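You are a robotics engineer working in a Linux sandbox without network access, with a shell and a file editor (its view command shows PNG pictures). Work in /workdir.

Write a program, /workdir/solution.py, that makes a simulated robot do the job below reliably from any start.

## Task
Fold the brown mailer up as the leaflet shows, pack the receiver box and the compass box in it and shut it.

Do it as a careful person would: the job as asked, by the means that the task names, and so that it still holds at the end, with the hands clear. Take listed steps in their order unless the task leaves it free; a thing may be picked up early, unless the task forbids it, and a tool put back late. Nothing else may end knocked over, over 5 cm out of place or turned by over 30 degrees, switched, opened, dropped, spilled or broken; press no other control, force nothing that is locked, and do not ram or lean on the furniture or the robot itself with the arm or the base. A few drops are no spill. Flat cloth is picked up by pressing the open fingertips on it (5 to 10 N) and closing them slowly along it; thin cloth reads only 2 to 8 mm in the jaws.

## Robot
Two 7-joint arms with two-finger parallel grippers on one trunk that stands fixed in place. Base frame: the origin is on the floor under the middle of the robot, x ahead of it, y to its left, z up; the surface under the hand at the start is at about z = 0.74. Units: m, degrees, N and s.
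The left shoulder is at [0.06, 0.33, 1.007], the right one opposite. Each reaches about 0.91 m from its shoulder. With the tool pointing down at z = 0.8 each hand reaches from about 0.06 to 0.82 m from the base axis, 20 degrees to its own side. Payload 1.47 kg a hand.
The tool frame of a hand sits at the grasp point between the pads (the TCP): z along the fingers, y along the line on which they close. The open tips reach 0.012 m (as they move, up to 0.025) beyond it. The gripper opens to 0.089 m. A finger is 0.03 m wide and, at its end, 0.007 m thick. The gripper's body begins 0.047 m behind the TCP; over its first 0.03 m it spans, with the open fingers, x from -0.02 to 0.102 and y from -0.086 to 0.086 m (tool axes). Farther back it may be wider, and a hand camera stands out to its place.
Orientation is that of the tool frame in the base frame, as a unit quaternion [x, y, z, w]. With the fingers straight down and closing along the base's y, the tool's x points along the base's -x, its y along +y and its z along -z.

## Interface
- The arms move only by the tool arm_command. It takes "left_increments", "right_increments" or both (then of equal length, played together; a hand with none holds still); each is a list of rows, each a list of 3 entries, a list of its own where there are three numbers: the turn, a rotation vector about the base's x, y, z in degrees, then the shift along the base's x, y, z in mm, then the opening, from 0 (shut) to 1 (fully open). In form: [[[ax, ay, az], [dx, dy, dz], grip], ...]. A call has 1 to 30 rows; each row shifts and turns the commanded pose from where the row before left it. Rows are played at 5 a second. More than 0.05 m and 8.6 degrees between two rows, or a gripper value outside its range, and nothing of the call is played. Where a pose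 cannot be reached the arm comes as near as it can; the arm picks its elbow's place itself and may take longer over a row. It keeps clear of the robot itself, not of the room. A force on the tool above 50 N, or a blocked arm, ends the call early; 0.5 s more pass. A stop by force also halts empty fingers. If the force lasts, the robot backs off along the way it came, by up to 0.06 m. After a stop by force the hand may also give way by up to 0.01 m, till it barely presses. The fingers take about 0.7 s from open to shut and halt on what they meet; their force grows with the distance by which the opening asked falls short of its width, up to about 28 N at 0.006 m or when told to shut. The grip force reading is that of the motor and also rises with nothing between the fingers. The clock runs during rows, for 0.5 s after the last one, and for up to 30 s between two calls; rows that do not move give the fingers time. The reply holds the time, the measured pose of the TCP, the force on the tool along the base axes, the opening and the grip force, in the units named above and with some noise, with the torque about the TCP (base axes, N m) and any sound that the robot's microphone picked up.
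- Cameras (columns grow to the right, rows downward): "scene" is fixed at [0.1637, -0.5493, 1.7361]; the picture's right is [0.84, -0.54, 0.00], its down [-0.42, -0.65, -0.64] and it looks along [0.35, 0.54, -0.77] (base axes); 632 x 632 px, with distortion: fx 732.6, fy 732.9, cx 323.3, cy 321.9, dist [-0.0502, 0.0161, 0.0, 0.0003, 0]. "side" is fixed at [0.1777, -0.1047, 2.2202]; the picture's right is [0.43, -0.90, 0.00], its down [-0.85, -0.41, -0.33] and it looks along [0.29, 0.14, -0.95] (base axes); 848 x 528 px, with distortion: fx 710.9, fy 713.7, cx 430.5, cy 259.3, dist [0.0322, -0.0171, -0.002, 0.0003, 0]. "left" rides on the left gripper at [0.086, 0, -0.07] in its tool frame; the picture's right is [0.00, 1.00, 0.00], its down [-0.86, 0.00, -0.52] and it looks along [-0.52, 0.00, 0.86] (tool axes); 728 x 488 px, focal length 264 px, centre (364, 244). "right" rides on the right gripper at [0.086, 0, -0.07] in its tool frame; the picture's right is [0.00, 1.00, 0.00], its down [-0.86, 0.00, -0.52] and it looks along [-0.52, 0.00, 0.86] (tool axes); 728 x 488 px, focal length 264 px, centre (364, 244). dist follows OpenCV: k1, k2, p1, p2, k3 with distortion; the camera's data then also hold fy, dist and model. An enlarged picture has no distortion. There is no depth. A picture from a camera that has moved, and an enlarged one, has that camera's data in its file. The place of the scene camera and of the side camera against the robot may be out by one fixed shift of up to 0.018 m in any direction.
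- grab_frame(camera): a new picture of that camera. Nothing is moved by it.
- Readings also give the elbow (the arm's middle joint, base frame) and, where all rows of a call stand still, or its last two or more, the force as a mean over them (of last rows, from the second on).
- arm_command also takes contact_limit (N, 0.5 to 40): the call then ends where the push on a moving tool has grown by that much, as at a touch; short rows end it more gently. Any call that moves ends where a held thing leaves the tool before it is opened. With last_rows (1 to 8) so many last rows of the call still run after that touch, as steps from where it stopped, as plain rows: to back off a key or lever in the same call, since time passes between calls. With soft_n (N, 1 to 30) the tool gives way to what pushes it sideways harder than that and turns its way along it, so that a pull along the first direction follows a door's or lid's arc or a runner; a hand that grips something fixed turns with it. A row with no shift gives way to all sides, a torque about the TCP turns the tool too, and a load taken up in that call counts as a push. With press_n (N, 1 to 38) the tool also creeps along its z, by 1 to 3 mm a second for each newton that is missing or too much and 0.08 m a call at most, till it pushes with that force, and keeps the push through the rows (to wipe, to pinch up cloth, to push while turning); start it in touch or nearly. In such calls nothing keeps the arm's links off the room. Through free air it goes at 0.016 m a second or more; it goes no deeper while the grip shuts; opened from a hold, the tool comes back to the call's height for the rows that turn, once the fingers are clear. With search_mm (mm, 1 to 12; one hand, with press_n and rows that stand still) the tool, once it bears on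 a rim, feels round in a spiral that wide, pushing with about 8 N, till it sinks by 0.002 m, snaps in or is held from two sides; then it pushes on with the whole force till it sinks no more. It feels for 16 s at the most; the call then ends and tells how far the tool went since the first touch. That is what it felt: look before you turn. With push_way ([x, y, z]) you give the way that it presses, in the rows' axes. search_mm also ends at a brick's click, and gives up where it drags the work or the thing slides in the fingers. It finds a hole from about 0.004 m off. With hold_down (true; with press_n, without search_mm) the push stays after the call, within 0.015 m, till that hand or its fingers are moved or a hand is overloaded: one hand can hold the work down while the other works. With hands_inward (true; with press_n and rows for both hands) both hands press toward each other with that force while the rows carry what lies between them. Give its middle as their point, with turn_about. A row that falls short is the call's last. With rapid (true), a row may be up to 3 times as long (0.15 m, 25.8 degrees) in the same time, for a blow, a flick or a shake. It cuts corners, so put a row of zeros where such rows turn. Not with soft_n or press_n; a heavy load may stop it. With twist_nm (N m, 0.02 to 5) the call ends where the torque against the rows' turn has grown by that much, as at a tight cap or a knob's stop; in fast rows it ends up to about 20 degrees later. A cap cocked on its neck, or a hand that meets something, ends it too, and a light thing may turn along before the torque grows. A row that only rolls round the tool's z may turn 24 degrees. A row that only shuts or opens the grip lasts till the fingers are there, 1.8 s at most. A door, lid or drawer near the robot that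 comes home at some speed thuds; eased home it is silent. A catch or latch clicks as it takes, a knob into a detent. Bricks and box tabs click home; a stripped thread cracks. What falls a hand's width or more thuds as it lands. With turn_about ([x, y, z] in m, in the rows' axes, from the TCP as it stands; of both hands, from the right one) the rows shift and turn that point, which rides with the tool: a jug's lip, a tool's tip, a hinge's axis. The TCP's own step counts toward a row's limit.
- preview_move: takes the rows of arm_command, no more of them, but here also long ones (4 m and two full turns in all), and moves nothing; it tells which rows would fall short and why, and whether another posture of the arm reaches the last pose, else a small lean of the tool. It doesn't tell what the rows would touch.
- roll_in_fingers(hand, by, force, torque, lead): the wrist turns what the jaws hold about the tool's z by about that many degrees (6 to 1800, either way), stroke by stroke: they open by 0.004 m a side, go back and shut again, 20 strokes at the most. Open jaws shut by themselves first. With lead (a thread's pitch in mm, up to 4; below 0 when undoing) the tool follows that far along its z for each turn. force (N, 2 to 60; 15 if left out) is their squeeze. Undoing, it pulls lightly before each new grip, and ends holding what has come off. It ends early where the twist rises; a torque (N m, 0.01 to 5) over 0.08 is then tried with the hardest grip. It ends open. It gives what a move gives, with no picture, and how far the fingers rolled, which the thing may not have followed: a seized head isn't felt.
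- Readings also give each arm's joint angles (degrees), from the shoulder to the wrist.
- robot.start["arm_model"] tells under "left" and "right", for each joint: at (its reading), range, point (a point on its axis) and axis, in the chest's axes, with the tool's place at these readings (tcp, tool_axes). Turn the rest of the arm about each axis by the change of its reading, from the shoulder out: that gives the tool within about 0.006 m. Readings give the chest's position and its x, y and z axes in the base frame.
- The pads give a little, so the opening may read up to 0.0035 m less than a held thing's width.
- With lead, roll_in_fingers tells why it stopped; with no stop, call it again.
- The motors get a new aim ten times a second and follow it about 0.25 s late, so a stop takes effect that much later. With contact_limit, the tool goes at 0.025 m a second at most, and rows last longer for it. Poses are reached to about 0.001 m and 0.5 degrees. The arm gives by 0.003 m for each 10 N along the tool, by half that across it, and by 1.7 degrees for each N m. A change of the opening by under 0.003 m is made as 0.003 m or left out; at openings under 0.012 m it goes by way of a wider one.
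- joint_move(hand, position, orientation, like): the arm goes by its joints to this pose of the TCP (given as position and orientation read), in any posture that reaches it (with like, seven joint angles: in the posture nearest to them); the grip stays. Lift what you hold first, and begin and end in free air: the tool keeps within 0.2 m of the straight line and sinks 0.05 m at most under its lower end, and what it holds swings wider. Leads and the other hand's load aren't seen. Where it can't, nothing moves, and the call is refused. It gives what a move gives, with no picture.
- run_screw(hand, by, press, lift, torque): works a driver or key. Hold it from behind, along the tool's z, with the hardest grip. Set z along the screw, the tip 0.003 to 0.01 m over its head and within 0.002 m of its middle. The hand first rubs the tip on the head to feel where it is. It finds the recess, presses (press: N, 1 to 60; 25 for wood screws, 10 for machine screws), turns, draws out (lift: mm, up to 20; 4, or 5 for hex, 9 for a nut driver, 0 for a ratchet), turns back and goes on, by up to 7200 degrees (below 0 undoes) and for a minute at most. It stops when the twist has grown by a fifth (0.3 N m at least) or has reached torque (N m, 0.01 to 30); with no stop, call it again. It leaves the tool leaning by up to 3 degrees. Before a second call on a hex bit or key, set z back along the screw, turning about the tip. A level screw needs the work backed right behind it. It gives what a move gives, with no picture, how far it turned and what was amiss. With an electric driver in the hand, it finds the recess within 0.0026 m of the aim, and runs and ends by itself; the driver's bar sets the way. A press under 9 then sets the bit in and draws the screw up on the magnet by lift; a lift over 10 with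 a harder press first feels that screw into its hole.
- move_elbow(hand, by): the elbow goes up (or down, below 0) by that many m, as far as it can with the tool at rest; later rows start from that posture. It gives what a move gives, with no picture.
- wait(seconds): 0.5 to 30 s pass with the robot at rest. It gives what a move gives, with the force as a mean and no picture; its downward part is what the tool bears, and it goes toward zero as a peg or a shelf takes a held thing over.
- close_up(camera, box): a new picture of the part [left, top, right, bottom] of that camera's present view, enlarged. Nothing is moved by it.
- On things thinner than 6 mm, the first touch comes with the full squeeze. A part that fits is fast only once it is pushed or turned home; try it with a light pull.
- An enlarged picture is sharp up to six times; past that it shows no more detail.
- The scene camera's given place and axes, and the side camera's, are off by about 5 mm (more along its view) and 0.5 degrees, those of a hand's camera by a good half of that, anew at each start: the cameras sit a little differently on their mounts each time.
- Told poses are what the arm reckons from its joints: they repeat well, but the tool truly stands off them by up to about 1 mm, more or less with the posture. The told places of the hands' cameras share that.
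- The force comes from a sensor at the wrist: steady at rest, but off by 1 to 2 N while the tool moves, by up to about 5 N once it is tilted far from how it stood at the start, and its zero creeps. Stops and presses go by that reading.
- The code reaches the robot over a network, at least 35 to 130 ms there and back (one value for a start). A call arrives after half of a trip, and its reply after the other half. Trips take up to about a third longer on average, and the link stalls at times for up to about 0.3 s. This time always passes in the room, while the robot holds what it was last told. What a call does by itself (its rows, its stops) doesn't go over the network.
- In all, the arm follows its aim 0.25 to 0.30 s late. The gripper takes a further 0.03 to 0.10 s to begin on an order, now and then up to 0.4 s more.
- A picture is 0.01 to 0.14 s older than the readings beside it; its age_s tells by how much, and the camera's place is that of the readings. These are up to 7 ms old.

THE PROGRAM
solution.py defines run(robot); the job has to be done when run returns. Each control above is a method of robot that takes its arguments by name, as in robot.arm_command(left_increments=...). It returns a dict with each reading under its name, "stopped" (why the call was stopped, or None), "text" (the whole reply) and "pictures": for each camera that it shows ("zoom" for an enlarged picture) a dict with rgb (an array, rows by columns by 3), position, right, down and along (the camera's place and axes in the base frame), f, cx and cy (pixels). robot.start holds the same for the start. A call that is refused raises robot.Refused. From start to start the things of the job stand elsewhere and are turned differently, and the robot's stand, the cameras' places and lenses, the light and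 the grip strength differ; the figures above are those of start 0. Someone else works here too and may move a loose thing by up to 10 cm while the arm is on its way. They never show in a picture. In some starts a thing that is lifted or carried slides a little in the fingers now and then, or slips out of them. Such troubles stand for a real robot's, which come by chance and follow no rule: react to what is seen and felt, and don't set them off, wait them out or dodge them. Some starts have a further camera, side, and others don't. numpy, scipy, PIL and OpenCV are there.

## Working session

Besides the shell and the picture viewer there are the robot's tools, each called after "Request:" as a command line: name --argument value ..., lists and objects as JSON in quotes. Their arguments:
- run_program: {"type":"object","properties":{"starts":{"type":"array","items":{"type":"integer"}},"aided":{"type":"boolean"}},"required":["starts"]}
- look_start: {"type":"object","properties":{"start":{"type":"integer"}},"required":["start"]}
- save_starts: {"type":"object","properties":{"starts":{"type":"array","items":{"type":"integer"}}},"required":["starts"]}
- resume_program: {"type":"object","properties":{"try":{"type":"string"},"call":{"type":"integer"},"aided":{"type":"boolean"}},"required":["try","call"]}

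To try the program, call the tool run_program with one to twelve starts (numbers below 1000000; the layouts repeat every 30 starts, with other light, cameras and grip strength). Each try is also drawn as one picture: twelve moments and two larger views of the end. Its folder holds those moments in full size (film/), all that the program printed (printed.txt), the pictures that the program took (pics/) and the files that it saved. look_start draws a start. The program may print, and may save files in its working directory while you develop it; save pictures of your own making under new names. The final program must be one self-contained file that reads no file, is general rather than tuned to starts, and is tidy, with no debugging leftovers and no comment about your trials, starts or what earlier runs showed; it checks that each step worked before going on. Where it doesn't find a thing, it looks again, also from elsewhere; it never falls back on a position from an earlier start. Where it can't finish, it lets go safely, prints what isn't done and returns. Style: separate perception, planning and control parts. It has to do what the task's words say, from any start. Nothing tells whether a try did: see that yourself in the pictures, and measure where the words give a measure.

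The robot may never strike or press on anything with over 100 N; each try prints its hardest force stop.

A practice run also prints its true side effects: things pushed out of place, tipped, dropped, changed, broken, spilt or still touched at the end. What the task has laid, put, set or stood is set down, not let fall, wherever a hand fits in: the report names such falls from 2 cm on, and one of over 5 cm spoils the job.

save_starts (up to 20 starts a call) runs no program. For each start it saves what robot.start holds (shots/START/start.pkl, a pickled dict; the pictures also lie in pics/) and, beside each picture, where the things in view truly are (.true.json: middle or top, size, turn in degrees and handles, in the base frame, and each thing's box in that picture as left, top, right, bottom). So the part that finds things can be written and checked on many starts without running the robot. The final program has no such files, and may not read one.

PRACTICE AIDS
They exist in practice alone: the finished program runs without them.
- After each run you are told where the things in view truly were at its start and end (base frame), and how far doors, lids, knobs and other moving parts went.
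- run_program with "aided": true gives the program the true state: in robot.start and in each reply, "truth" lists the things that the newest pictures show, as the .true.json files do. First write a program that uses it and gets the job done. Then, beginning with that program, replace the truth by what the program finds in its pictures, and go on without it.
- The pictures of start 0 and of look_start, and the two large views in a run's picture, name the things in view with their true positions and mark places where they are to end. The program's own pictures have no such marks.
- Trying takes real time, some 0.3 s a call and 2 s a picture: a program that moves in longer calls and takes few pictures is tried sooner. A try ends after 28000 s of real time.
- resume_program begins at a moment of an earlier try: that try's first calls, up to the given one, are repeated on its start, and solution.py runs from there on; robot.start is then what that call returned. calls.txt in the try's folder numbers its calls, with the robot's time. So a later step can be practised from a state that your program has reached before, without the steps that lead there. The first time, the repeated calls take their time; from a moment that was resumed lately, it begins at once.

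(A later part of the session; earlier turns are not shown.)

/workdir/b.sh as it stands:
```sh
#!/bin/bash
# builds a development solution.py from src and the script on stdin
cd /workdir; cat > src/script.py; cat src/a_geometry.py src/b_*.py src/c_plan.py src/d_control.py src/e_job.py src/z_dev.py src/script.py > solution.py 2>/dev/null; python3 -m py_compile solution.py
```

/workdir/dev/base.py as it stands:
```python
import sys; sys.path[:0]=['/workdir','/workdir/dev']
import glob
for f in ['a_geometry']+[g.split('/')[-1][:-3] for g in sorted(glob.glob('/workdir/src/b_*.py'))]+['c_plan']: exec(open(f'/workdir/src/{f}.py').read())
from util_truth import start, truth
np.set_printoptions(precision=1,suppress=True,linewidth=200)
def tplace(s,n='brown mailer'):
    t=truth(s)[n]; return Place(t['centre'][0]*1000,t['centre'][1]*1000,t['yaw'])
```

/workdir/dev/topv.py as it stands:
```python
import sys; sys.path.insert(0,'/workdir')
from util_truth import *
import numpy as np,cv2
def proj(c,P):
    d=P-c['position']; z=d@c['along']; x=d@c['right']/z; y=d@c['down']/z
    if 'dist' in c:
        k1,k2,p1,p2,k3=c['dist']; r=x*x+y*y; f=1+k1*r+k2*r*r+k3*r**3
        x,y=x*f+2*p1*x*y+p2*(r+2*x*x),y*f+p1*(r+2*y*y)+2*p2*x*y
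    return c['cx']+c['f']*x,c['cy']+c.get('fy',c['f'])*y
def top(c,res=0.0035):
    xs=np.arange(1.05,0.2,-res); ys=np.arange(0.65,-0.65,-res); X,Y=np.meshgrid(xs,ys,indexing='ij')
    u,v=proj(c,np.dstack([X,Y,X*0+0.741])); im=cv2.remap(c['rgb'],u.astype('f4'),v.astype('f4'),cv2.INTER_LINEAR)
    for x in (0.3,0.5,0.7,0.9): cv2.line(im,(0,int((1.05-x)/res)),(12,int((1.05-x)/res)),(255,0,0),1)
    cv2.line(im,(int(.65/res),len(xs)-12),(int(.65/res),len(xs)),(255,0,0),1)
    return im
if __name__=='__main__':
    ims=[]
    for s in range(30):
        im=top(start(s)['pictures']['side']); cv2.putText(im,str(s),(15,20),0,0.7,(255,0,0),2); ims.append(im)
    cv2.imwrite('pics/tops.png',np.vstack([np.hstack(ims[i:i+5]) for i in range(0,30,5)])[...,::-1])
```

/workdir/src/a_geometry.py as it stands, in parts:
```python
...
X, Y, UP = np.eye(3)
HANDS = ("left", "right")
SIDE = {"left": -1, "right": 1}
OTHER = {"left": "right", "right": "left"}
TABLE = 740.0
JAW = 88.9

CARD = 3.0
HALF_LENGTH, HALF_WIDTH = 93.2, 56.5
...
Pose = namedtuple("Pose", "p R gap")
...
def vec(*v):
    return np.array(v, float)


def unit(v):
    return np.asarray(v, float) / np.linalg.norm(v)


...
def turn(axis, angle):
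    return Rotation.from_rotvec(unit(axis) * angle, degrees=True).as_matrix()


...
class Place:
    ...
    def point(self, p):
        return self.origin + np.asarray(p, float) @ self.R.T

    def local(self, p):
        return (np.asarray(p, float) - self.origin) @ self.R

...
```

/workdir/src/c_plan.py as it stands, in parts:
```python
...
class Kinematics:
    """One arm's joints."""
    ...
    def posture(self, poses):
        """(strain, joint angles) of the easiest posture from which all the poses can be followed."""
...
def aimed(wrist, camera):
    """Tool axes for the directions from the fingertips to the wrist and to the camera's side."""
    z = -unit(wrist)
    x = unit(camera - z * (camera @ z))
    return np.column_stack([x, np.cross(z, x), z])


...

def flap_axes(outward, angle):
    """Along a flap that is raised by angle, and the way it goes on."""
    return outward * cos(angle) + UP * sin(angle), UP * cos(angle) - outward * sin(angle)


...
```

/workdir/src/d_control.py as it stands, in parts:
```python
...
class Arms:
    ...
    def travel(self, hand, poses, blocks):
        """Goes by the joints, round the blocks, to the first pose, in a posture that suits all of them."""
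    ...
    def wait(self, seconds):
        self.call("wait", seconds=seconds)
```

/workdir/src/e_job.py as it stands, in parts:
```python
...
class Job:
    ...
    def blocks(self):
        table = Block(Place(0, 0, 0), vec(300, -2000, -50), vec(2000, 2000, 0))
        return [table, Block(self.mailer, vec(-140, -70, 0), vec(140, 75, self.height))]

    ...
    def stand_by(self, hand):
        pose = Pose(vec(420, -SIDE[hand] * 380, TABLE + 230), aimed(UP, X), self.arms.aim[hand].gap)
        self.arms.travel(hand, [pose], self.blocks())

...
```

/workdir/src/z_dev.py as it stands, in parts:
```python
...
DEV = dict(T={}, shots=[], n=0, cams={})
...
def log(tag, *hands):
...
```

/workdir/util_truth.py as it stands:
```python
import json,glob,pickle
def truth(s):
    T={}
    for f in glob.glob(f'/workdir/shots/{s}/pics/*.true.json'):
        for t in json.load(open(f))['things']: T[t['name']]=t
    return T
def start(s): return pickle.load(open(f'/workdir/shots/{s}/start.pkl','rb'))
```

View /workdir/pics/tops.png

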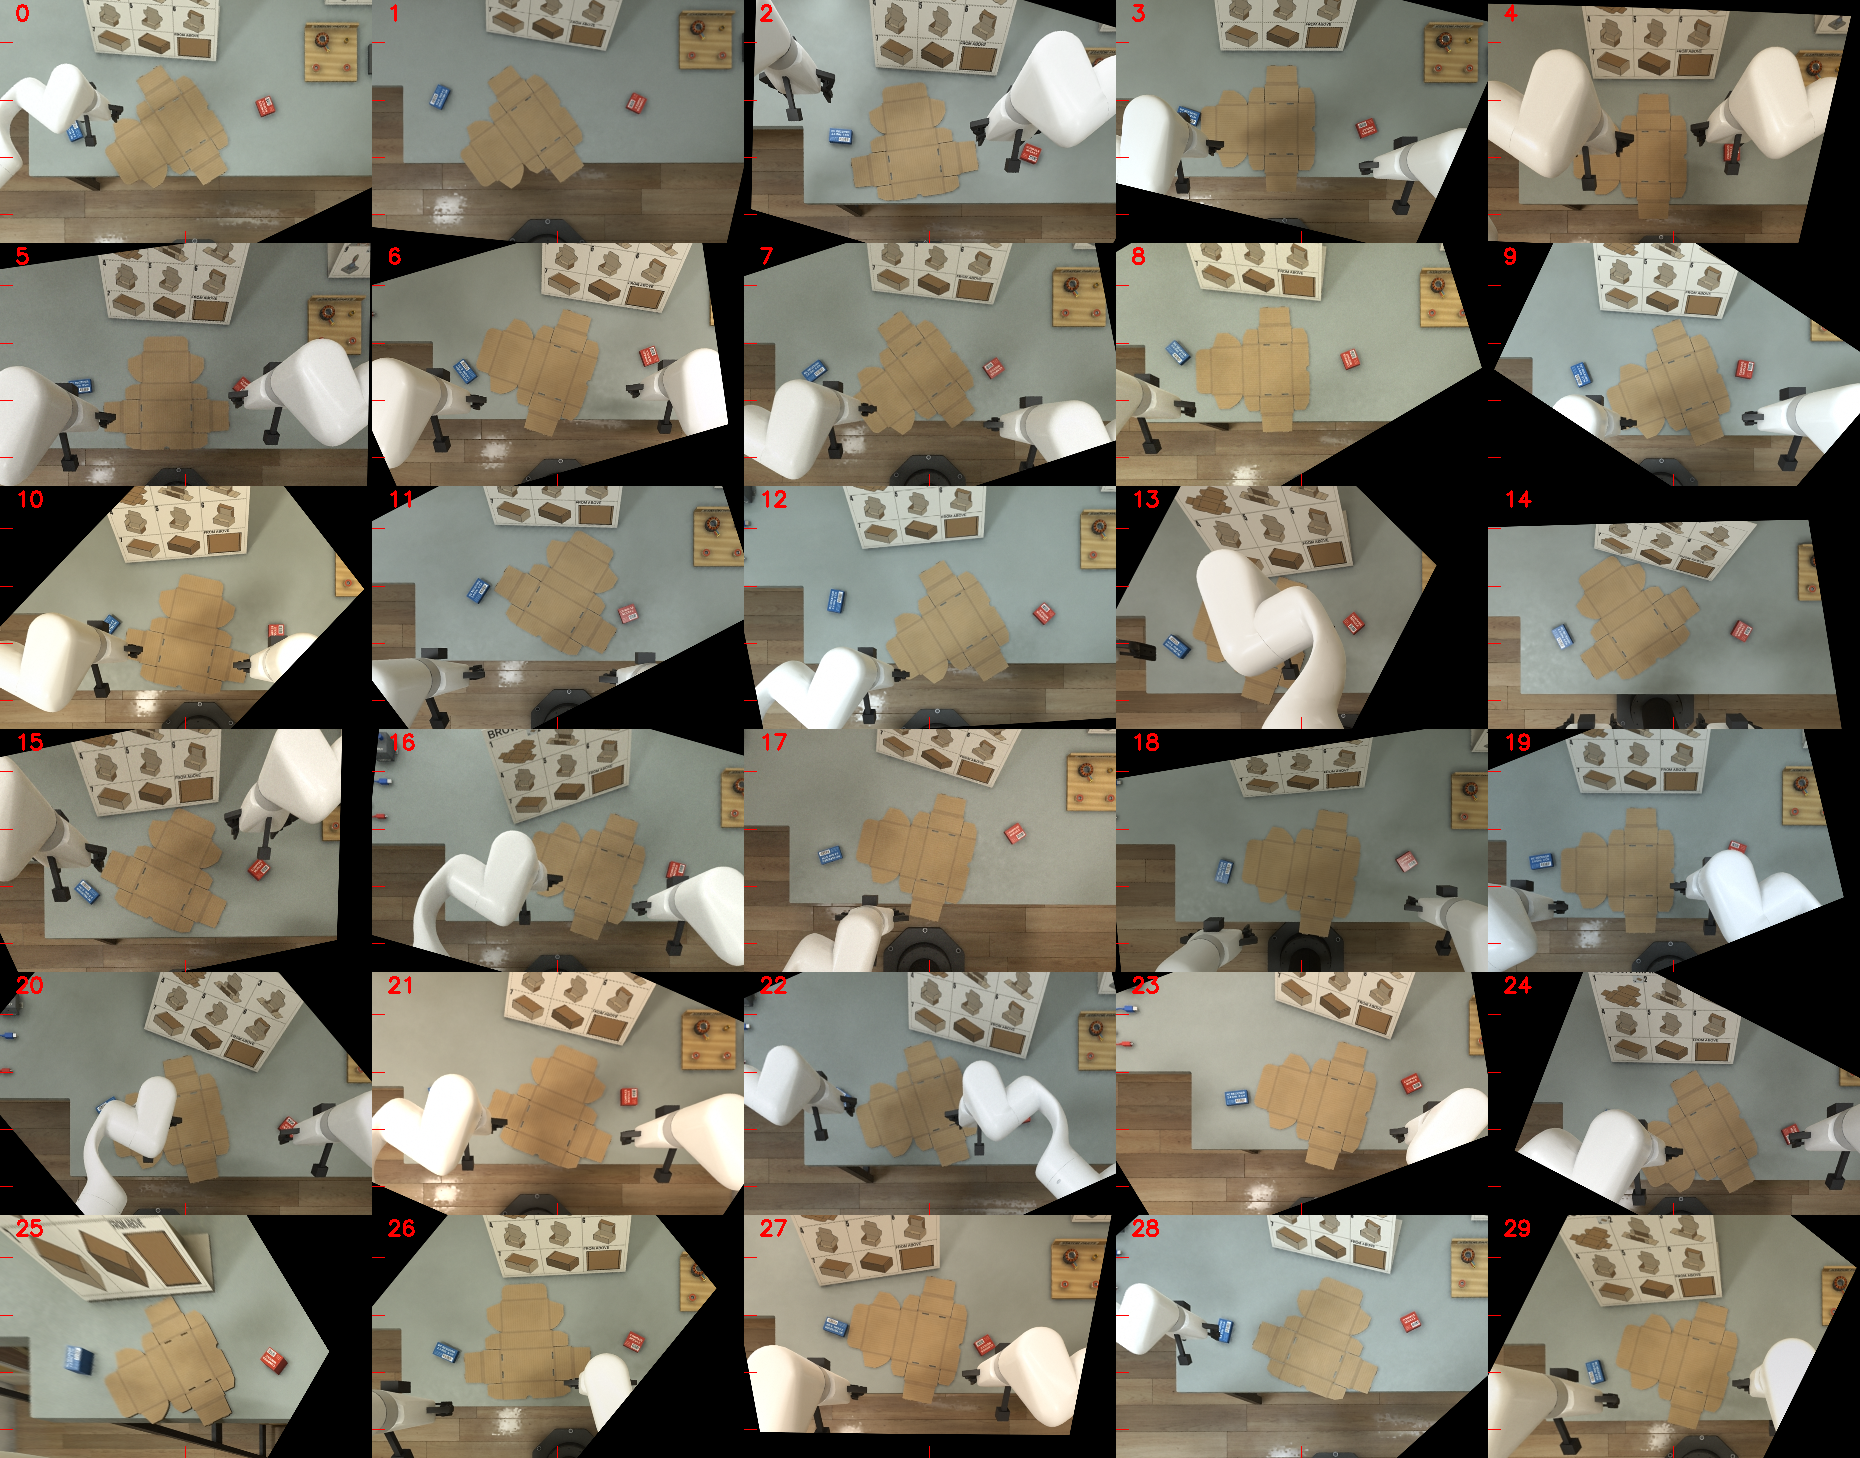

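```bash
cd /workdir && ls runs/050_start5/pics | head; cat > dev/k2.py <<'EOF'
exec(open('/workdir/dev/base.py').read())
P={h:[] for h in HANDS}
for s in range(30):
    S=start(s)
    for h in HANDS: P[h].append(np.array(S[h+'_position'])*1000)
    if s<3: print(S['text'][:0], [S[h+'_orientation'] for h in HANDS], S['chest position'], S['chest axes'], truth(s)['brown mailer'])
for h in HANDS: print(h,np.min(P[h],0),np.max(P[h],0))
print(set(tuple(truth(s)['receiver box']['foot_top_z']) for s in range(30) if 'receiver box' in truth(s)), set(tuple(truth(s)['receiver box']['size']) for s in range(30) if 'receiver box' in truth(s)), set(tuple(truth(s)['compass box']['size']) for s in range(30) if 'compass box' in truth(s)))
S=start(5); K={h:Kinematics(S,h) for h in HANDS}
def viewpoint(eye,target,up):
    along=unit(target-eye); down=-unit(up-along*(up@along)); 
    x=-0.856*down-0.518*along; z=-0.518*down+0.856*along
    x=unit(x); z=unit(z-x*(x@z)); R=np.column_stack([x,np.cross(z,x),z])
    return Pose(eye-R@vec(86,0,-70),R,JAW)
for ex in (400,520,640):
  for H in (330,450):
    o=[]
    for a in range(0,360,45):
        eye=vec(ex,170,740+H); p=viewpoint(eye,vec(ex,60,740),turn(UP,a)@X)
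        o.append(K['left'].posture([p])[0])
    print(ex,H,np.array(o))
EOF
python3 dev/k2.py
```

```text
369_right.json
369_right.png
370_left.json
370_left.png
371_scene.json
371_scene.png
372_zoom.json
372_zoom.png
 [[0.0, 1.0, 0.001, 0.0], [0.0, 1.0, 0.0, 0.0]] [-0.0, 0.0001, 1.007] [[1.0, 0.0004, 0.0], [-0.0004, 1.0, 0.0], [0.0, 0.0, 1.0]] {'name': 'brown mailer', 'centre': [0.606, 0.006, 0.741], 'size': [0.186, 0.113, 0.003], 'yaw': 33.0, 'tilt': 0, 'foot_top_z': [0.74, 0.743], 'box': [70, 99, 265, 275]}
 [[0.0, 1.0, 0.0, 0.0], [0.0, 1.0, 0.001, 0.001]] [0.0001, 0.0001, 1.007] [[1.0, 0.0, 0.0], [0.0, 1.0, 0.0], [0.0, 0.0, 1.0]] {'name': 'brown mailer', 'centre': [0.615, 0.079, 0.741], 'size': [0.186, 0.113, 0.003], 'yaw': 36.0, 'tilt': 0, 'foot_top_z': [0.74, 0.743], 'box': [1, 276, 133, 358]}
 [[0.0, 1.0, -0.001, 0.0], [-0.001, 1.0, 0.0, 0.0]] [-0.0001, 0.0001, 1.0069] [[1.0, 0.0004, 0.0], [-0.0004, 1.0, 0.0], [0.0, 0.0, 1.0]] {'name': 'brown mailer', 'centre': [0.466, 0.052, 0.741], 'size': [0.186, 0.113, 0.003], 'yaw': -82.0, 'tilt': 0, 'foot_top_z': [0.74, 0.743], 'box': [0, 0, 218, 145]}
left [319.1  49.  975.5] [ 562.7  635.4 1082.9]
right [ 313.3 -666.9  977.7] [ 569.3  -51.6 1082.9]
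{(0.74, 0.756)} {(0.075, 0.045, 0.016)} {(0.056, 0.052, 0.017)}
400 330 [ 64.7  33.5  30.6  68.8 150.7  48.5  46.6  56.6]
400 450 [ 12.9  31.9  31.   80.8 107.9  39.   41.6  23.4]
520 330 [  7.2  27.4  30.4  51.  134.6  45.1  41.5  41.6]
520 450 [ 6.9 26.3 31.3  inf  inf 41.7 35.4 29.3]
640 330 [ 7.6 24.6 30.5  inf  inf 46.2 45.4 37.4]
640 450 [ 5.  23.4  inf  inf  inf  inf 38.7 24.7]
```

```bash
cd /workdir && python3 - <<'EOF'
s=open('src/c_plan.py').read()
s=s.replace('''def flap_axes(outward, angle):''','''def viewpoint(eye, target, up):
    """The pose in which the hand's camera looks from eye at target, with up at the picture's top."""
    along = unit(target - eye)
    R = aimed(-along, up) @ turn(Y, CAMERA_TILT)
    return Pose(eye - R @ CAMERA_PLACE, R, 0.0)


def flap_axes(outward, angle):''')
open('src/c_plan.py','w').write(s)
s=open('src/a_geometry.py').read()
s=s.replace("JAW = 88.9\n","JAW = 88.9\nCAMERA_PLACE, CAMERA_TILT = np.array([86.0, 0, -70]), 31.2\n")
open('src/a_geometry.py','w').write(s)
EOF
python3 - <<'EOF'
exec(open('/workdir/dev/base.py').read())
p=viewpoint(vec(500,0,1200),vec(500,0,740),X); print(p.p, p.R@vec(-.518,0,.856), p.R@vec(-.856,0,-.518))
EOF
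./b.sh <<'EOF'
def script(j):
    a=j.arms
    j.look(); j.height=5
    def view(h,eye,target,up):
        s=vec(1,-SIDE[h],1)
        a.travel(h,[viewpoint(eye,target,turn(UP,-SIDE[h]*up)@X)],j.blocks())
        a.wait(0.5)
        a.robot.grab_frame(camera=h)
    for h in HANDS: view(h,vec(520,-SIDE[h]*240,TABLE+450),vec(480,-SIDE[h]*170,TABLE),0)
    c=j.mailer.point((0,50,0))
    for h in HANDS:
        o=-SIDE[h]*Y
        j.stand_by(OTHER[h])
        view(h,c+o*90+UP*330,c+o*70,-80)
        view(h,c-X*30+o*40+UP*300,c-X*60,30)
    m=DEV['T']
    print([ (n,m[n]['centre'],m[n]['yaw']) for n in ('brown mailer','receiver box','compass box')])
EOF
```

```text
[ 462.7    0.  1095.6] [ 0.  0. -1.] [-1.  0. -0.]
```

Request:
run_program --starts '[1,10,28]' --aided true

```text
start 1: the program ran to its end; ended at 37 s after 22 calls; force stops 0; side effects: none; picture: runs/051_start1/film.png
truly, at the start (base frame, m): brown mailer middle [0.615, 0.079, 0.741], turned 36.0 degrees; receiver box middle [0.707, 0.41, 0.748], turned 155.0 degrees; brown mailer inside top [0.613, 0.082, 0.743], turned 36.0 degrees; compass box middle [0.685, -0.269, 0.748], turned 154.0 degrees
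truly, at the end (base frame, m): brown mailer middle [0.615, 0.079, 0.741], turned 36.0 degrees; receiver box middle [0.707, 0.41, 0.748], turned 155.0 degrees; brown mailer inside top [0.613, 0.082, 0.743], turned 36.0 degrees; compass box middle [0.685, -0.269, 0.748], turned 154.0 degrees; brown mailer left back ear middle [0.473, 0.08, 0.741], turned to 0.0 degrees (shut 90.0, open 0.0); brown mailer back wall middle [0.565, 0.148, 0.741], turned to -0.0 degrees (shut 90.0, open 0.0); brown mailer left lid wing middle [0.431, 0.156, 0.741], turned to -0.0 degrees (shut 90.0, open 0.0); brown mailer lid middle [0.515, 0.217, 0.741], turned to -0.0 degrees (shut 90.0, open 0.0); brown mailer left outer wall middle [0.516, 0.006, 0.741], turned to -0.0 degrees (shut 90.0, open 0.0); brown mailer left wall top middle [0.489, -0.013, 0.741], turned to -0.0 degrees (shut 90.0, open 0.0); brown mailer left inner wall middle [0.463, -0.032, 0.741], turned to -0.0 degrees (shut 90.0, open 0.0); brown mailer tuck flap middle [0.468, 0.282, 0.741], turned to -0.0 degrees (shut 90.0, open 0.0); brown mailer right back ear middle [0.658, 0.215, 0.741], turned to 0.0 degrees (shut 90.0, open 0.0); brown mailer left front ear middle [0.572, -0.057, 0.741], turned to -0.0 degrees (shut 90.0, open 0.0); brown mailer front wall middle [0.666, 0.009, 0.741], turned to 0.0 degrees (shut 90.0, open 0.0); brown mailer right lid wing middle [0.598, 0.278, 0.741], turned to 0.0 degrees (shut 90.0, open 0.0)
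truly, parts that move: brown mailer lid turns from 90 (shut) to 0 (open) degrees: -0 at the start, -0 to -0 on the way, -0 at the end; brown mailer tuck flap turns from 90 (shut) to 0 (open) degrees: -0 at the start, -0 to -0 on the way, -0 at the end; brown mailer left lid wing turns from 90 (shut) to 0 (open) degrees: -0 at the start, -0 to -0 on the way, -0 at the end; brown mailer back wall turns from 90 (shut) to 0 (open) degrees: -0 at the start, -0 to -0 on the way, -0 at the end; brown mailer right lid wing turns from 90 (shut) to 0 (open) degrees: 0 at the start, 0 to 0 on the way, 0 at the end; brown mailer left back ear turns from 90 (shut) to 0 (open) degrees: 0 at the start, 0 to 0 on the way, 0 at the end; brown mailer right back ear turns from 90 (shut) to 0 (open) degrees: 0 at the start, 0 to 0 on the way, 0 at the end; brown mailer left outer wall turns from 90 (shut) to 0 (open) degrees: -0 at the start, -0 to -0 on the way, -0 at the end
[('brown mailer', [0.615, 0.079, 0.741], 36.0), ('receiver box', [0.707, 0.41, 0.748], 155.0), ('compass box', [0.685, -0.269, 0.748], 154.0)]

start 10: the program ran to its end; ended at 42 s after 22 calls; force stops 0; side effects: none; picture: runs/051_start10/film.png
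truly, at the start (base frame, m): brown mailer middle [0.451, -0.001, 0.741], turned -102.0 degrees; receiver box middle [0.549, 0.267, 0.748], turned 141.0 degrees; brown mailer inside top [0.455, -0.002, 0.743], turned -102.0 degrees; compass box middle [0.529, -0.313, 0.748], turned 0.0 degrees; brown mailer left outer wall middle [0.477, 0.119, 0.741], turned to -0.0 degrees (shut 90.0, open 0.0); brown mailer left wall top middle [0.484, 0.151, 0.741], turned to 0.0 degrees (shut 90.0, open 0.0); brown mailer left front ear middle [0.393, 0.129, 0.741], turned to -0.0 degrees (shut 90.0, open 0.0); brown mailer left inner wall middle [0.491, 0.183, 0.741], turned to 0.0 degrees (shut 90.0, open 0.0); brown mailer left back ear middle [0.558, 0.093, 0.741], turned to 0.0 degrees (shut 90.0, open 0.0); brown mailer front wall middle [0.367, 0.017, 0.741], turned to 0.0 degrees (shut 90.0, open 0.0); brown mailer right inner wall middle [0.41, -0.185, 0.741], turned to 0.0 degrees (shut 90.0, open 0.0); brown mailer right wall top middle [0.417, -0.153, 0.741], turned to 0.0 degrees (shut 90.0, open 0.0); brown mailer back wall middle [0.535, -0.019, 0.741], turned to -0.0 degrees (shut 90.0, open 0.0); brown mailer right outer wall middle [0.424, -0.121, 0.741], turned to -0.0 degrees (shut 90.0, open 0.0); brown mailer left lid wing middle [0.64, 0.064, 0.741], turned to 0.0 degrees (shut 90.0, open 0.0); brown mailer right back ear middle [0.509, -0.131, 0.741], turned to 0.0 degrees (shut 90.0, open 0.0)
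truly, at the end (base frame, m): brown mailer middle [0.451, -0.001, 0.741], turned -102.0 degrees; receiver box middle [0.549, 0.267, 0.748], turned 141.0 degrees; brown mailer inside top [0.455, -0.002, 0.743], turned -102.0 degrees; compass box middle [0.529, -0.313, 0.748], turned 0.0 degrees; brown mailer front wall middle [0.367, 0.017, 0.741], turned to 0.0 degrees (shut 90.0, open 0.0); brown mailer right outer wall middle [0.424, -0.121, 0.741], turned to -0.0 degrees (shut 90.0, open 0.0); brown mailer back wall middle [0.535, -0.019, 0.741], turned to -0.0 degrees (shut 90.0, open 0.0); brown mailer right front ear middle [0.343, -0.095, 0.741], turned to -0.0 degrees (shut 90.0, open 0.0); brown mailer right wall top middle [0.417, -0.153, 0.741], turned to 0.0 degrees (shut 90.0, open 0.0); brown mailer right back ear middle [0.509, -0.131, 0.741], turned to 0.0 degrees (shut 90.0, open 0.0); brown mailer left outer wall middle [0.477, 0.119, 0.741], turned to -0.0 degrees (shut 90.0, open 0.0); brown mailer left front ear middle [0.393, 0.129, 0.741], turned to -0.0 degrees (shut 90.0, open 0.0); brown mailer right inner wall middle [0.41, -0.185, 0.741], turned to 0.0 degrees (shut 90.0, open 0.0); brown mailer left back ear middle [0.558, 0.093, 0.741], turned to 0.0 degrees (shut 90.0, open 0.0); brown mailer left wall top middle [0.484, 0.151, 0.741], turned to 0.0 degrees (shut 90.0, open 0.0); brown mailer lid middle [0.617, -0.037, 0.741], turned to -0.0 degrees (shut 90.0, open 0.0)
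truly, parts that move: brown mailer left outer wall turns from 90 (shut) to 0 (open) degrees: -0 at the start, -0 to -0 on the way, -0 at the end; brown mailer left wall top turns from 90 (shut) to 0 (open) degrees: 0 at the start, 0 to 0 on the way, 0 at the end; brown mailer left front ear turns from 90 (shut) to 0 (open) degrees: -0 at the start, -0 to -0 on the way, -0 at the end; brown mailer left inner wall turns from 90 (shut) to 0 (open) degrees: 0 at the start, 0 to 0 on the way, 0 at the end; brown mailer left back ear turns from 90 (shut) to 0 (open) degrees: 0 at the start, 0 to 0 on the way, 0 at the end; brown mailer front wall turns from 90 (shut) to 0 (open) degrees: 0 at the start, 0 to 0 on the way, 0 at the end; brown mailer right inner wall turns from 90 (shut) to 0 (open) degrees: 0 at the start, 0 to 0 on the way, 0 at the end; brown mailer right wall top turns from 90 (shut) to 0 (open) degrees: 0 at the start, 0 to 0 on the way, 0 at the end
[('brown mailer', [0.451, -0.001, 0.741], -102.0), ('receiver box', [0.549, 0.267, 0.748], 141.0), ('compass box', [0.529, -0.313, 0.748], 0.0)]

start 28: the program ran to its end; ended at 38 s after 22 calls; force stops 0; side effects: none; picture: runs/051_start28/film.png
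truly, at the start (base frame, m): brown mailer middle [0.548, -0.045, 0.741], turned -112.0 degrees; receiver box middle [0.64, 0.268, 0.748], turned -14.0 degrees; brown mailer inside top [0.552, -0.046, 0.743], turned -112.0 degrees; compass box middle [0.669, -0.378, 0.748], turned -64.0 degrees; brown mailer left inner wall middle [0.617, 0.13, 0.741], turned to 0.0 degrees (shut 90.0, open 0.0); brown mailer left wall top middle [0.606, 0.1, 0.741], turned to 0.0 degrees (shut 90.0, open 0.0); brown mailer left front ear middle [0.512, 0.093, 0.741], turned to -0.0 degrees (shut 90.0, open 0.0); brown mailer left outer wall middle [0.593, 0.069, 0.741], turned to -0.0 degrees (shut 90.0, open 0.0); brown mailer left back ear middle [0.669, 0.031, 0.741], turned to 0.0 degrees (shut 90.0, open 0.0); brown mailer front wall middle [0.468, -0.013, 0.741], turned to 0.0 degrees (shut 90.0, open 0.0); brown mailer left lid wing middle [0.745, -0.012, 0.741], turned to 0.0 degrees (shut 90.0, open 0.0); brown mailer back wall middle [0.628, -0.077, 0.741], turned to -0.0 degrees (shut 90.0, open 0.0); brown mailer lid middle [0.706, -0.108, 0.741], turned to -0.0 degrees (shut 90.0, open 0.0)
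truly, at the end (base frame, m): brown mailer middle [0.548, -0.045, 0.741], turned -112.0 degrees; receiver box middle [0.64, 0.268, 0.748], turned -14.0 degrees; brown mailer inside top [0.552, -0.046, 0.743], turned -112.0 degrees; compass box middle [0.669, -0.378, 0.748], turned -64.0 degrees; brown mailer front wall middle [0.468, -0.013, 0.741], turned to 0.0 degrees (shut 90.0, open 0.0); brown mailer right outer wall middle [0.503, -0.159, 0.741], turned to -0.0 degrees (shut 90.0, open 0.0); brown mailer back wall middle [0.628, -0.077, 0.741], turned to -0.0 degrees (shut 90.0, open 0.0); brown mailer right front ear middle [0.427, -0.12, 0.741], turned to -0.0 degrees (shut 90.0, open 0.0); brown mailer right wall top middle [0.49, -0.19, 0.741], turned to 0.0 degrees (shut 90.0, open 0.0); brown mailer right back ear middle [0.584, -0.183, 0.741], turned to 0.0 degrees (shut 90.0, open 0.0); brown mailer right inner wall middle [0.479, -0.22, 0.741], turned to 0.0 degrees (shut 90.0, open 0.0); brown mailer left outer wall middle [0.593, 0.069, 0.741], turned to -0.0 degrees (shut 90.0, open 0.0); brown mailer left front ear middle [0.512, 0.093, 0.741], turned to -0.0 degrees (shut 90.0, open 0.0); brown mailer left back ear middle [0.669, 0.031, 0.741], turned to 0.0 degrees (shut 90.0, open 0.0); brown mailer lid middle [0.706, -0.108, 0.741], turned to -0.0 degrees (shut 90.0, open 0.0); brown mailer left wall top middle [0.606, 0.1, 0.741], turned to 0.0 degrees (shut 90.0, open 0.0)
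truly, parts that move: brown mailer left inner wall turns from 90 (shut) to 0 (open) degrees: 0 at the start, 0 to 0 on the way, 0 at the end; brown mailer left wall top turns from 90 (shut) to 0 (open) degrees: 0 at the start, 0 to 0 on the way, 0 at the end; brown mailer left front ear turns from 90 (shut) to 0 (open) degrees: -0 at the start, -0 to -0 on the way, -0 at the end; brown mailer left outer wall turns from 90 (shut) to 0 (open) degrees: -0 at the start, -0 to -0 on the way, -0 at the end; brown mailer left back ear turns from 90 (shut) to 0 (open) degrees: 0 at the start, 0 to 0 on the way, 0 at the end; brown mailer front wall turns from 90 (shut) to 0 (open) degrees: 0 at the start, 0 to 0 on the way, 0 at the end; brown mailer left lid wing turns from 90 (shut) to 0 (open) degrees: 0 at the start, 0 to 0 on the way, 0 at the end; brown mailer back wall turns from 90 (shut) to 0 (open) degrees: -0 at the start, -0 to -0 on the way, -0 at the end
[('brown mailer', [0.548, -0.045, 0.741], -112.0), ('receiver box', [0.64, 0.268, 0.748], -14.0), ('compass box', [0.669, -0.378, 0.748], -64.0)]
```

```bash
cd /workdir && ls runs/051_start1/pics; cat runs/051_start1/pics/*right.json | tail -30 | tr -d ' \n' | cut -c1-600; cat > dev/mont.py <<'EOF'
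import sys,glob
from PIL import Image
def mont(fs,c=3,w=480,out='/workdir/pics/m.png'):
    ims=[Image.open(f) if isinstance(f,str) else Image.fromarray(f) for f in fs]; h=int(w*ims[0].size[1]/ims[0].size[0])
    W=Image.new('RGB',(w*c,h*((len(ims)+c-1)//c)))
    for i,im in enumerate(ims): W.paste(im.resize((w,h),Image.LANCZOS) if im.size!=(w,h) else im,(w*(i%c),h*(i//c)))
    W.save(out)
if __name__=='__main__': mont(sys.argv[3:],int(sys.argv[1]),int(sys.argv[2]))
EOF
python3 dev/mont.py 3 500 $(ls runs/051_start1/pics/*.png | tail -6) $(ls runs/051_start10/pics/*.png | tail -6 | head -3)
```

```text
000_left.json
000_left.png
000_right.json
000_right.png
000_scene.json
000_scene.png
000_side.json
000_side.png
005_left.json
005_left.png
010_right.json
010_right.png
015_left.json
015_left.png
019_left.json
019_left.png
024_right.json
024_right.png
028_right.json
028_right.png
{"position":[0.3883,-0.6345,1.0816],"right":[-0.0009,1.0,0.0027],"down":[0.8554,-0.0005,0.5179],"along":[0.5179,0.0028,-0.8554],"f":264.1,"cx":364.0,"cy":244.0,"age_s":0.029}{"position":[0.5204,-0.2391,1.1901],"right":[0.0019,-0.9881,-0.1539],"down":[-0.9959,-0.0158,0.0891],"along":[-0.0905,0.1531,-0.9841],"f":264.1,"cx":364.0,"cy":244.0,"age_s":0.04}{"position":[0.5848,0.0306,1.0699],"right":[0.9845,-0.1752,-0.0104],"down":[-0.1755,-0.9828,-0.0577],"along":[-0.0,0.0587,-0.9982],"f":264.1,"cx":364.0,"cy":244.0,"age_s":0.039}{"position":[0.5549,0.0801,1.04],"right":[-0.4955,-0.8661,-0.066],"dow
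```

View /workdir/pics/m.png

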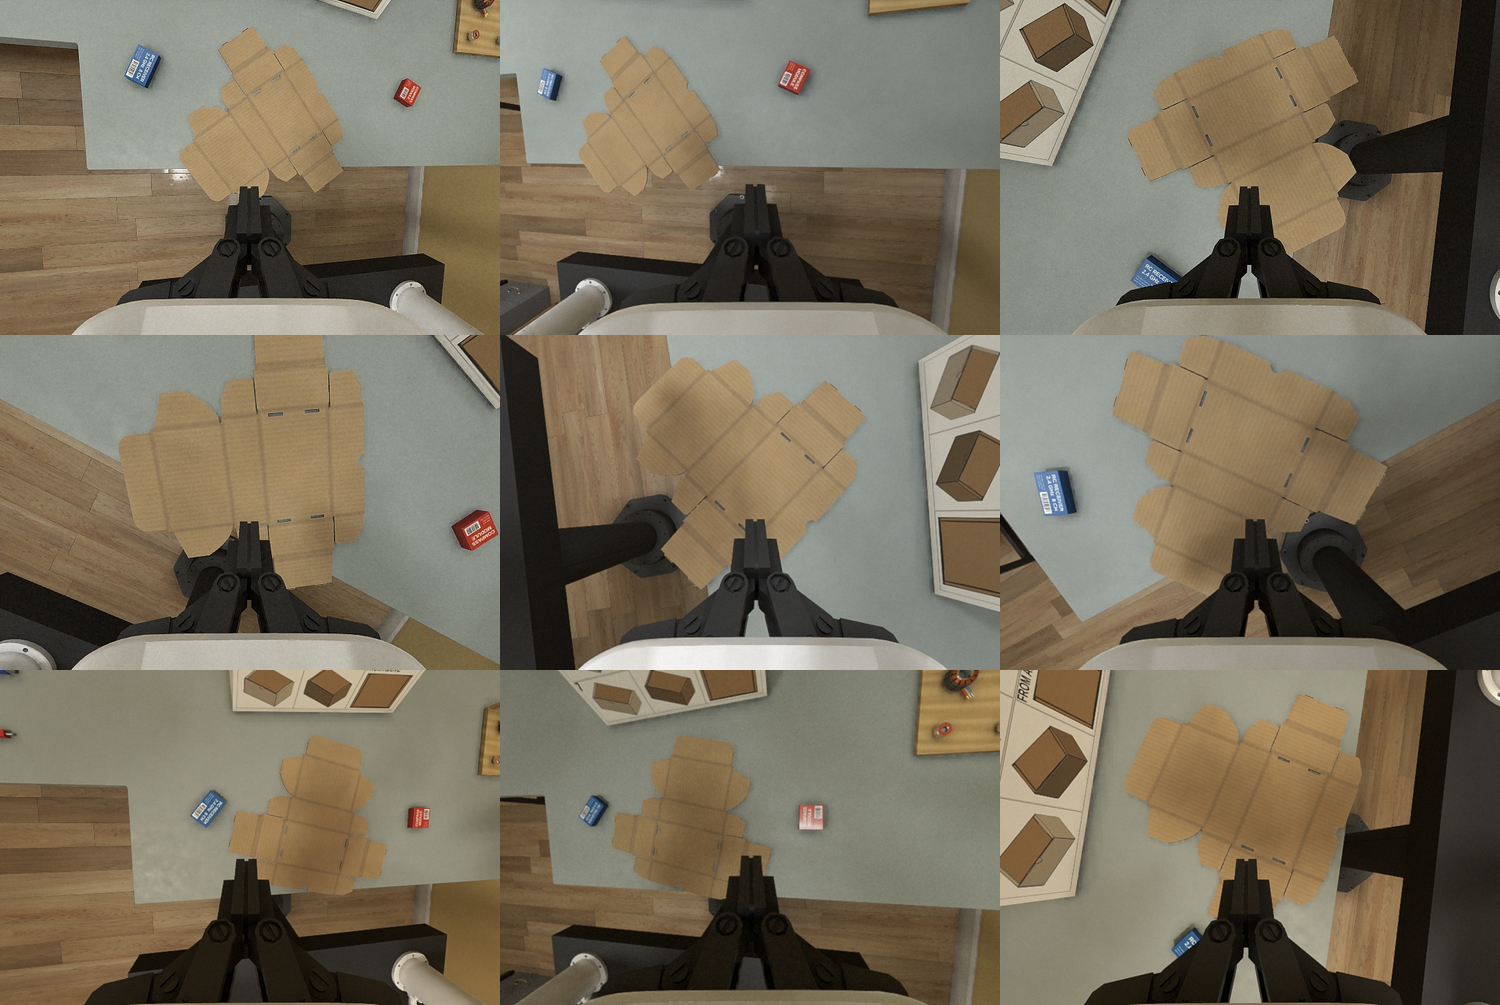

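```bash
cd /workdir && cat > dev/c1.py <<'EOF'
exec(open('/workdir/dev/base.py').read())
from topv import proj
np.set_printoptions(precision=2)
def chroma(rgb):
    l=np.log(cv2.GaussianBlur(rgb.astype('f4'),(0,0),0.7)+4); return np.dstack([l[...,0]-l[...,1],l[...,2]-l[...,1],l[...,1]])
rng=np.random.default_rng(0)
for s in range(0,30,2):
    S=start(s); m=tplace(s)
    for h in HANDS[s//2%2:][:1]:
        c=S['pictures'][h]; C=chroma(c['rgb'])
        def get(P):
            u,v=proj(c,P/1000); ok=(u>0)&(u<727)&(v>0)&(v<487)&(((P/1000-c['position'])@c['along'])>0.05)&((v<270)); return C[v[ok].astype(int),u[ok].astype(int)]
        card=get(m.point(np.c_[rng.uniform(-80,80,3000),rng.uniform(-110,220,3000),np.full(3000,3)]))
        P=np.c_[rng.uniform(490,730,9000),rng.uniform(-440,400,9000),np.full(9000,740)]; L=m.local(P); P=P[(abs(L[:,0])>225)|(L[:,1]<-125)|(L[:,1]>285)]
        tab=get(P); o=f'{s} {h} table {np.median(tab,0)} sd {np.percentile(abs(tab-np.median(tab,0)),80,axis=0)}' if len(tab) else ''
        if len(card)>50: o+=f' card {np.median(card,0)-np.median(tab,0)} sd {np.percentile(abs(card-np.median(card,0)),80,axis=0)}'
        for n,w in (('receiver box',(35,20)),('compass box',(25,23))):
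            if n in truth(s):
                b=get(tplace(s,n).point(np.c_[rng.uniform(-w[0],w[0],300),rng.uniform(-w[1],w[1],300),np.full(300,16)]))
                if len(b)>50: o+=f' {n[0]} {np.median(b,0)-np.median(tab,0)}'
        print(o)
EOF
python3 dev/c1.py
```

```text
0 left table [ 0.03 -0.12  5.17] sd [0.01 0.02 0.1 ] card [ 0.2  -0.27 -0.17] sd [0.01 0.02 0.07] r [-0.17  0.27 -0.07]
2 right table [-0.05 -0.04  5.17] sd [0.01 0.01 0.11] card [ 0.2  -0.25 -0.08] sd [0.01 0.02 0.05] r [-0.1   0.2   0.07] c [ 0.6  -0.09 -0.46]
4 left table [ 0.04 -0.17  5.02] sd [0.01 0.02 0.12] card [ 0.19 -0.24  0.02] sd [0.01 0.02 0.1 ] r [-0.19  0.31 -0.04] c [ 0.77 -0.16 -0.49]
6 right table [-0.04 -0.11  5.03] sd [0.01 0.01 0.07] card [ 0.2  -0.26 -0.16] sd [0.01 0.02 0.06] c [ 0.85 -0.15 -0.7 ]
8 left table [ 0.   -0.13  5.04] sd [0.01 0.01 0.05] card [ 0.2  -0.26 -0.04] sd [0.01 0.02 0.05]
10 right table [-0.01 -0.11  5.02] sd [0.08 0.04 0.17] card [ 0.21 -0.28 -0.15] sd [0.02 0.02 0.12] r [-0.17  0.26 -0.05] c [ 0.49 -0.06 -0.27]
12 left table [-0.09 -0.04  5.24] sd [0.01 0.01 0.08] card [ 0.2  -0.24 -0.09] sd [0.01 0.01 0.05]
14 right table [-0.04 -0.09  4.84] sd [0.01 0.02 0.1 ] card [ 0.2  -0.24  0.09] sd [0.02 0.02 0.18] r [-0.12  0.23  0.25] c [ 0.46 -0.04 -0.12]
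16 left table [-0.04 -0.06  5.13] sd [0.02 0.03 0.2 ] card [ 0.21 -0.27 -0.22] sd [0.01 0.02 0.08] r [-0.16  0.24 -0.1 ] c [ 0.91 -0.17 -0.93]
18 right table [-0.01 -0.11  4.94] sd [0.01 0.02 0.07] card [ 0.21 -0.26 -0.13] sd [0.01 0.02 0.09] c [ 0.66 -0.09 -0.44]
20 left table [-0.06 -0.09  5.02] sd [0.01 0.03 0.1 ] card [ 0.21 -0.26 -0.15] sd [0.01 0.02 0.05] r [-0.17  0.28 -0.18] c [ 0.51 -0.08 -0.12]
22 right table [-0.04 -0.07  5.22] sd [0.01 0.02 0.11] card [ 0.21 -0.28 -0.21] sd [0.01 0.02 0.06] r [-0.09  0.21  0.05] c [ 0.78 -0.15 -0.67]
24 left table [-0.03 -0.07  5.02] sd [0.01 0.02 0.08] card [ 0.2  -0.25 -0.05] sd [0.01 0.01 0.06] r [-0.14  0.26 -0.08] c [ 0.5  -0.08 -0.21]
26 right table [-0.02 -0.13  5.01] sd [0.01 0.02 0.1 ] card [ 0.19 -0.24  0.01] sd [0.02 0.02 0.11] r [-0.28  0.38 -0.13]
28 left table [-0.04 -0.04  5.16] sd [0.01 0.01 0.04] card [ 0.2  -0.25 -0.1 ] sd [0.01 0.02 0.06] r [-0.21  0.28 -0.19]
```

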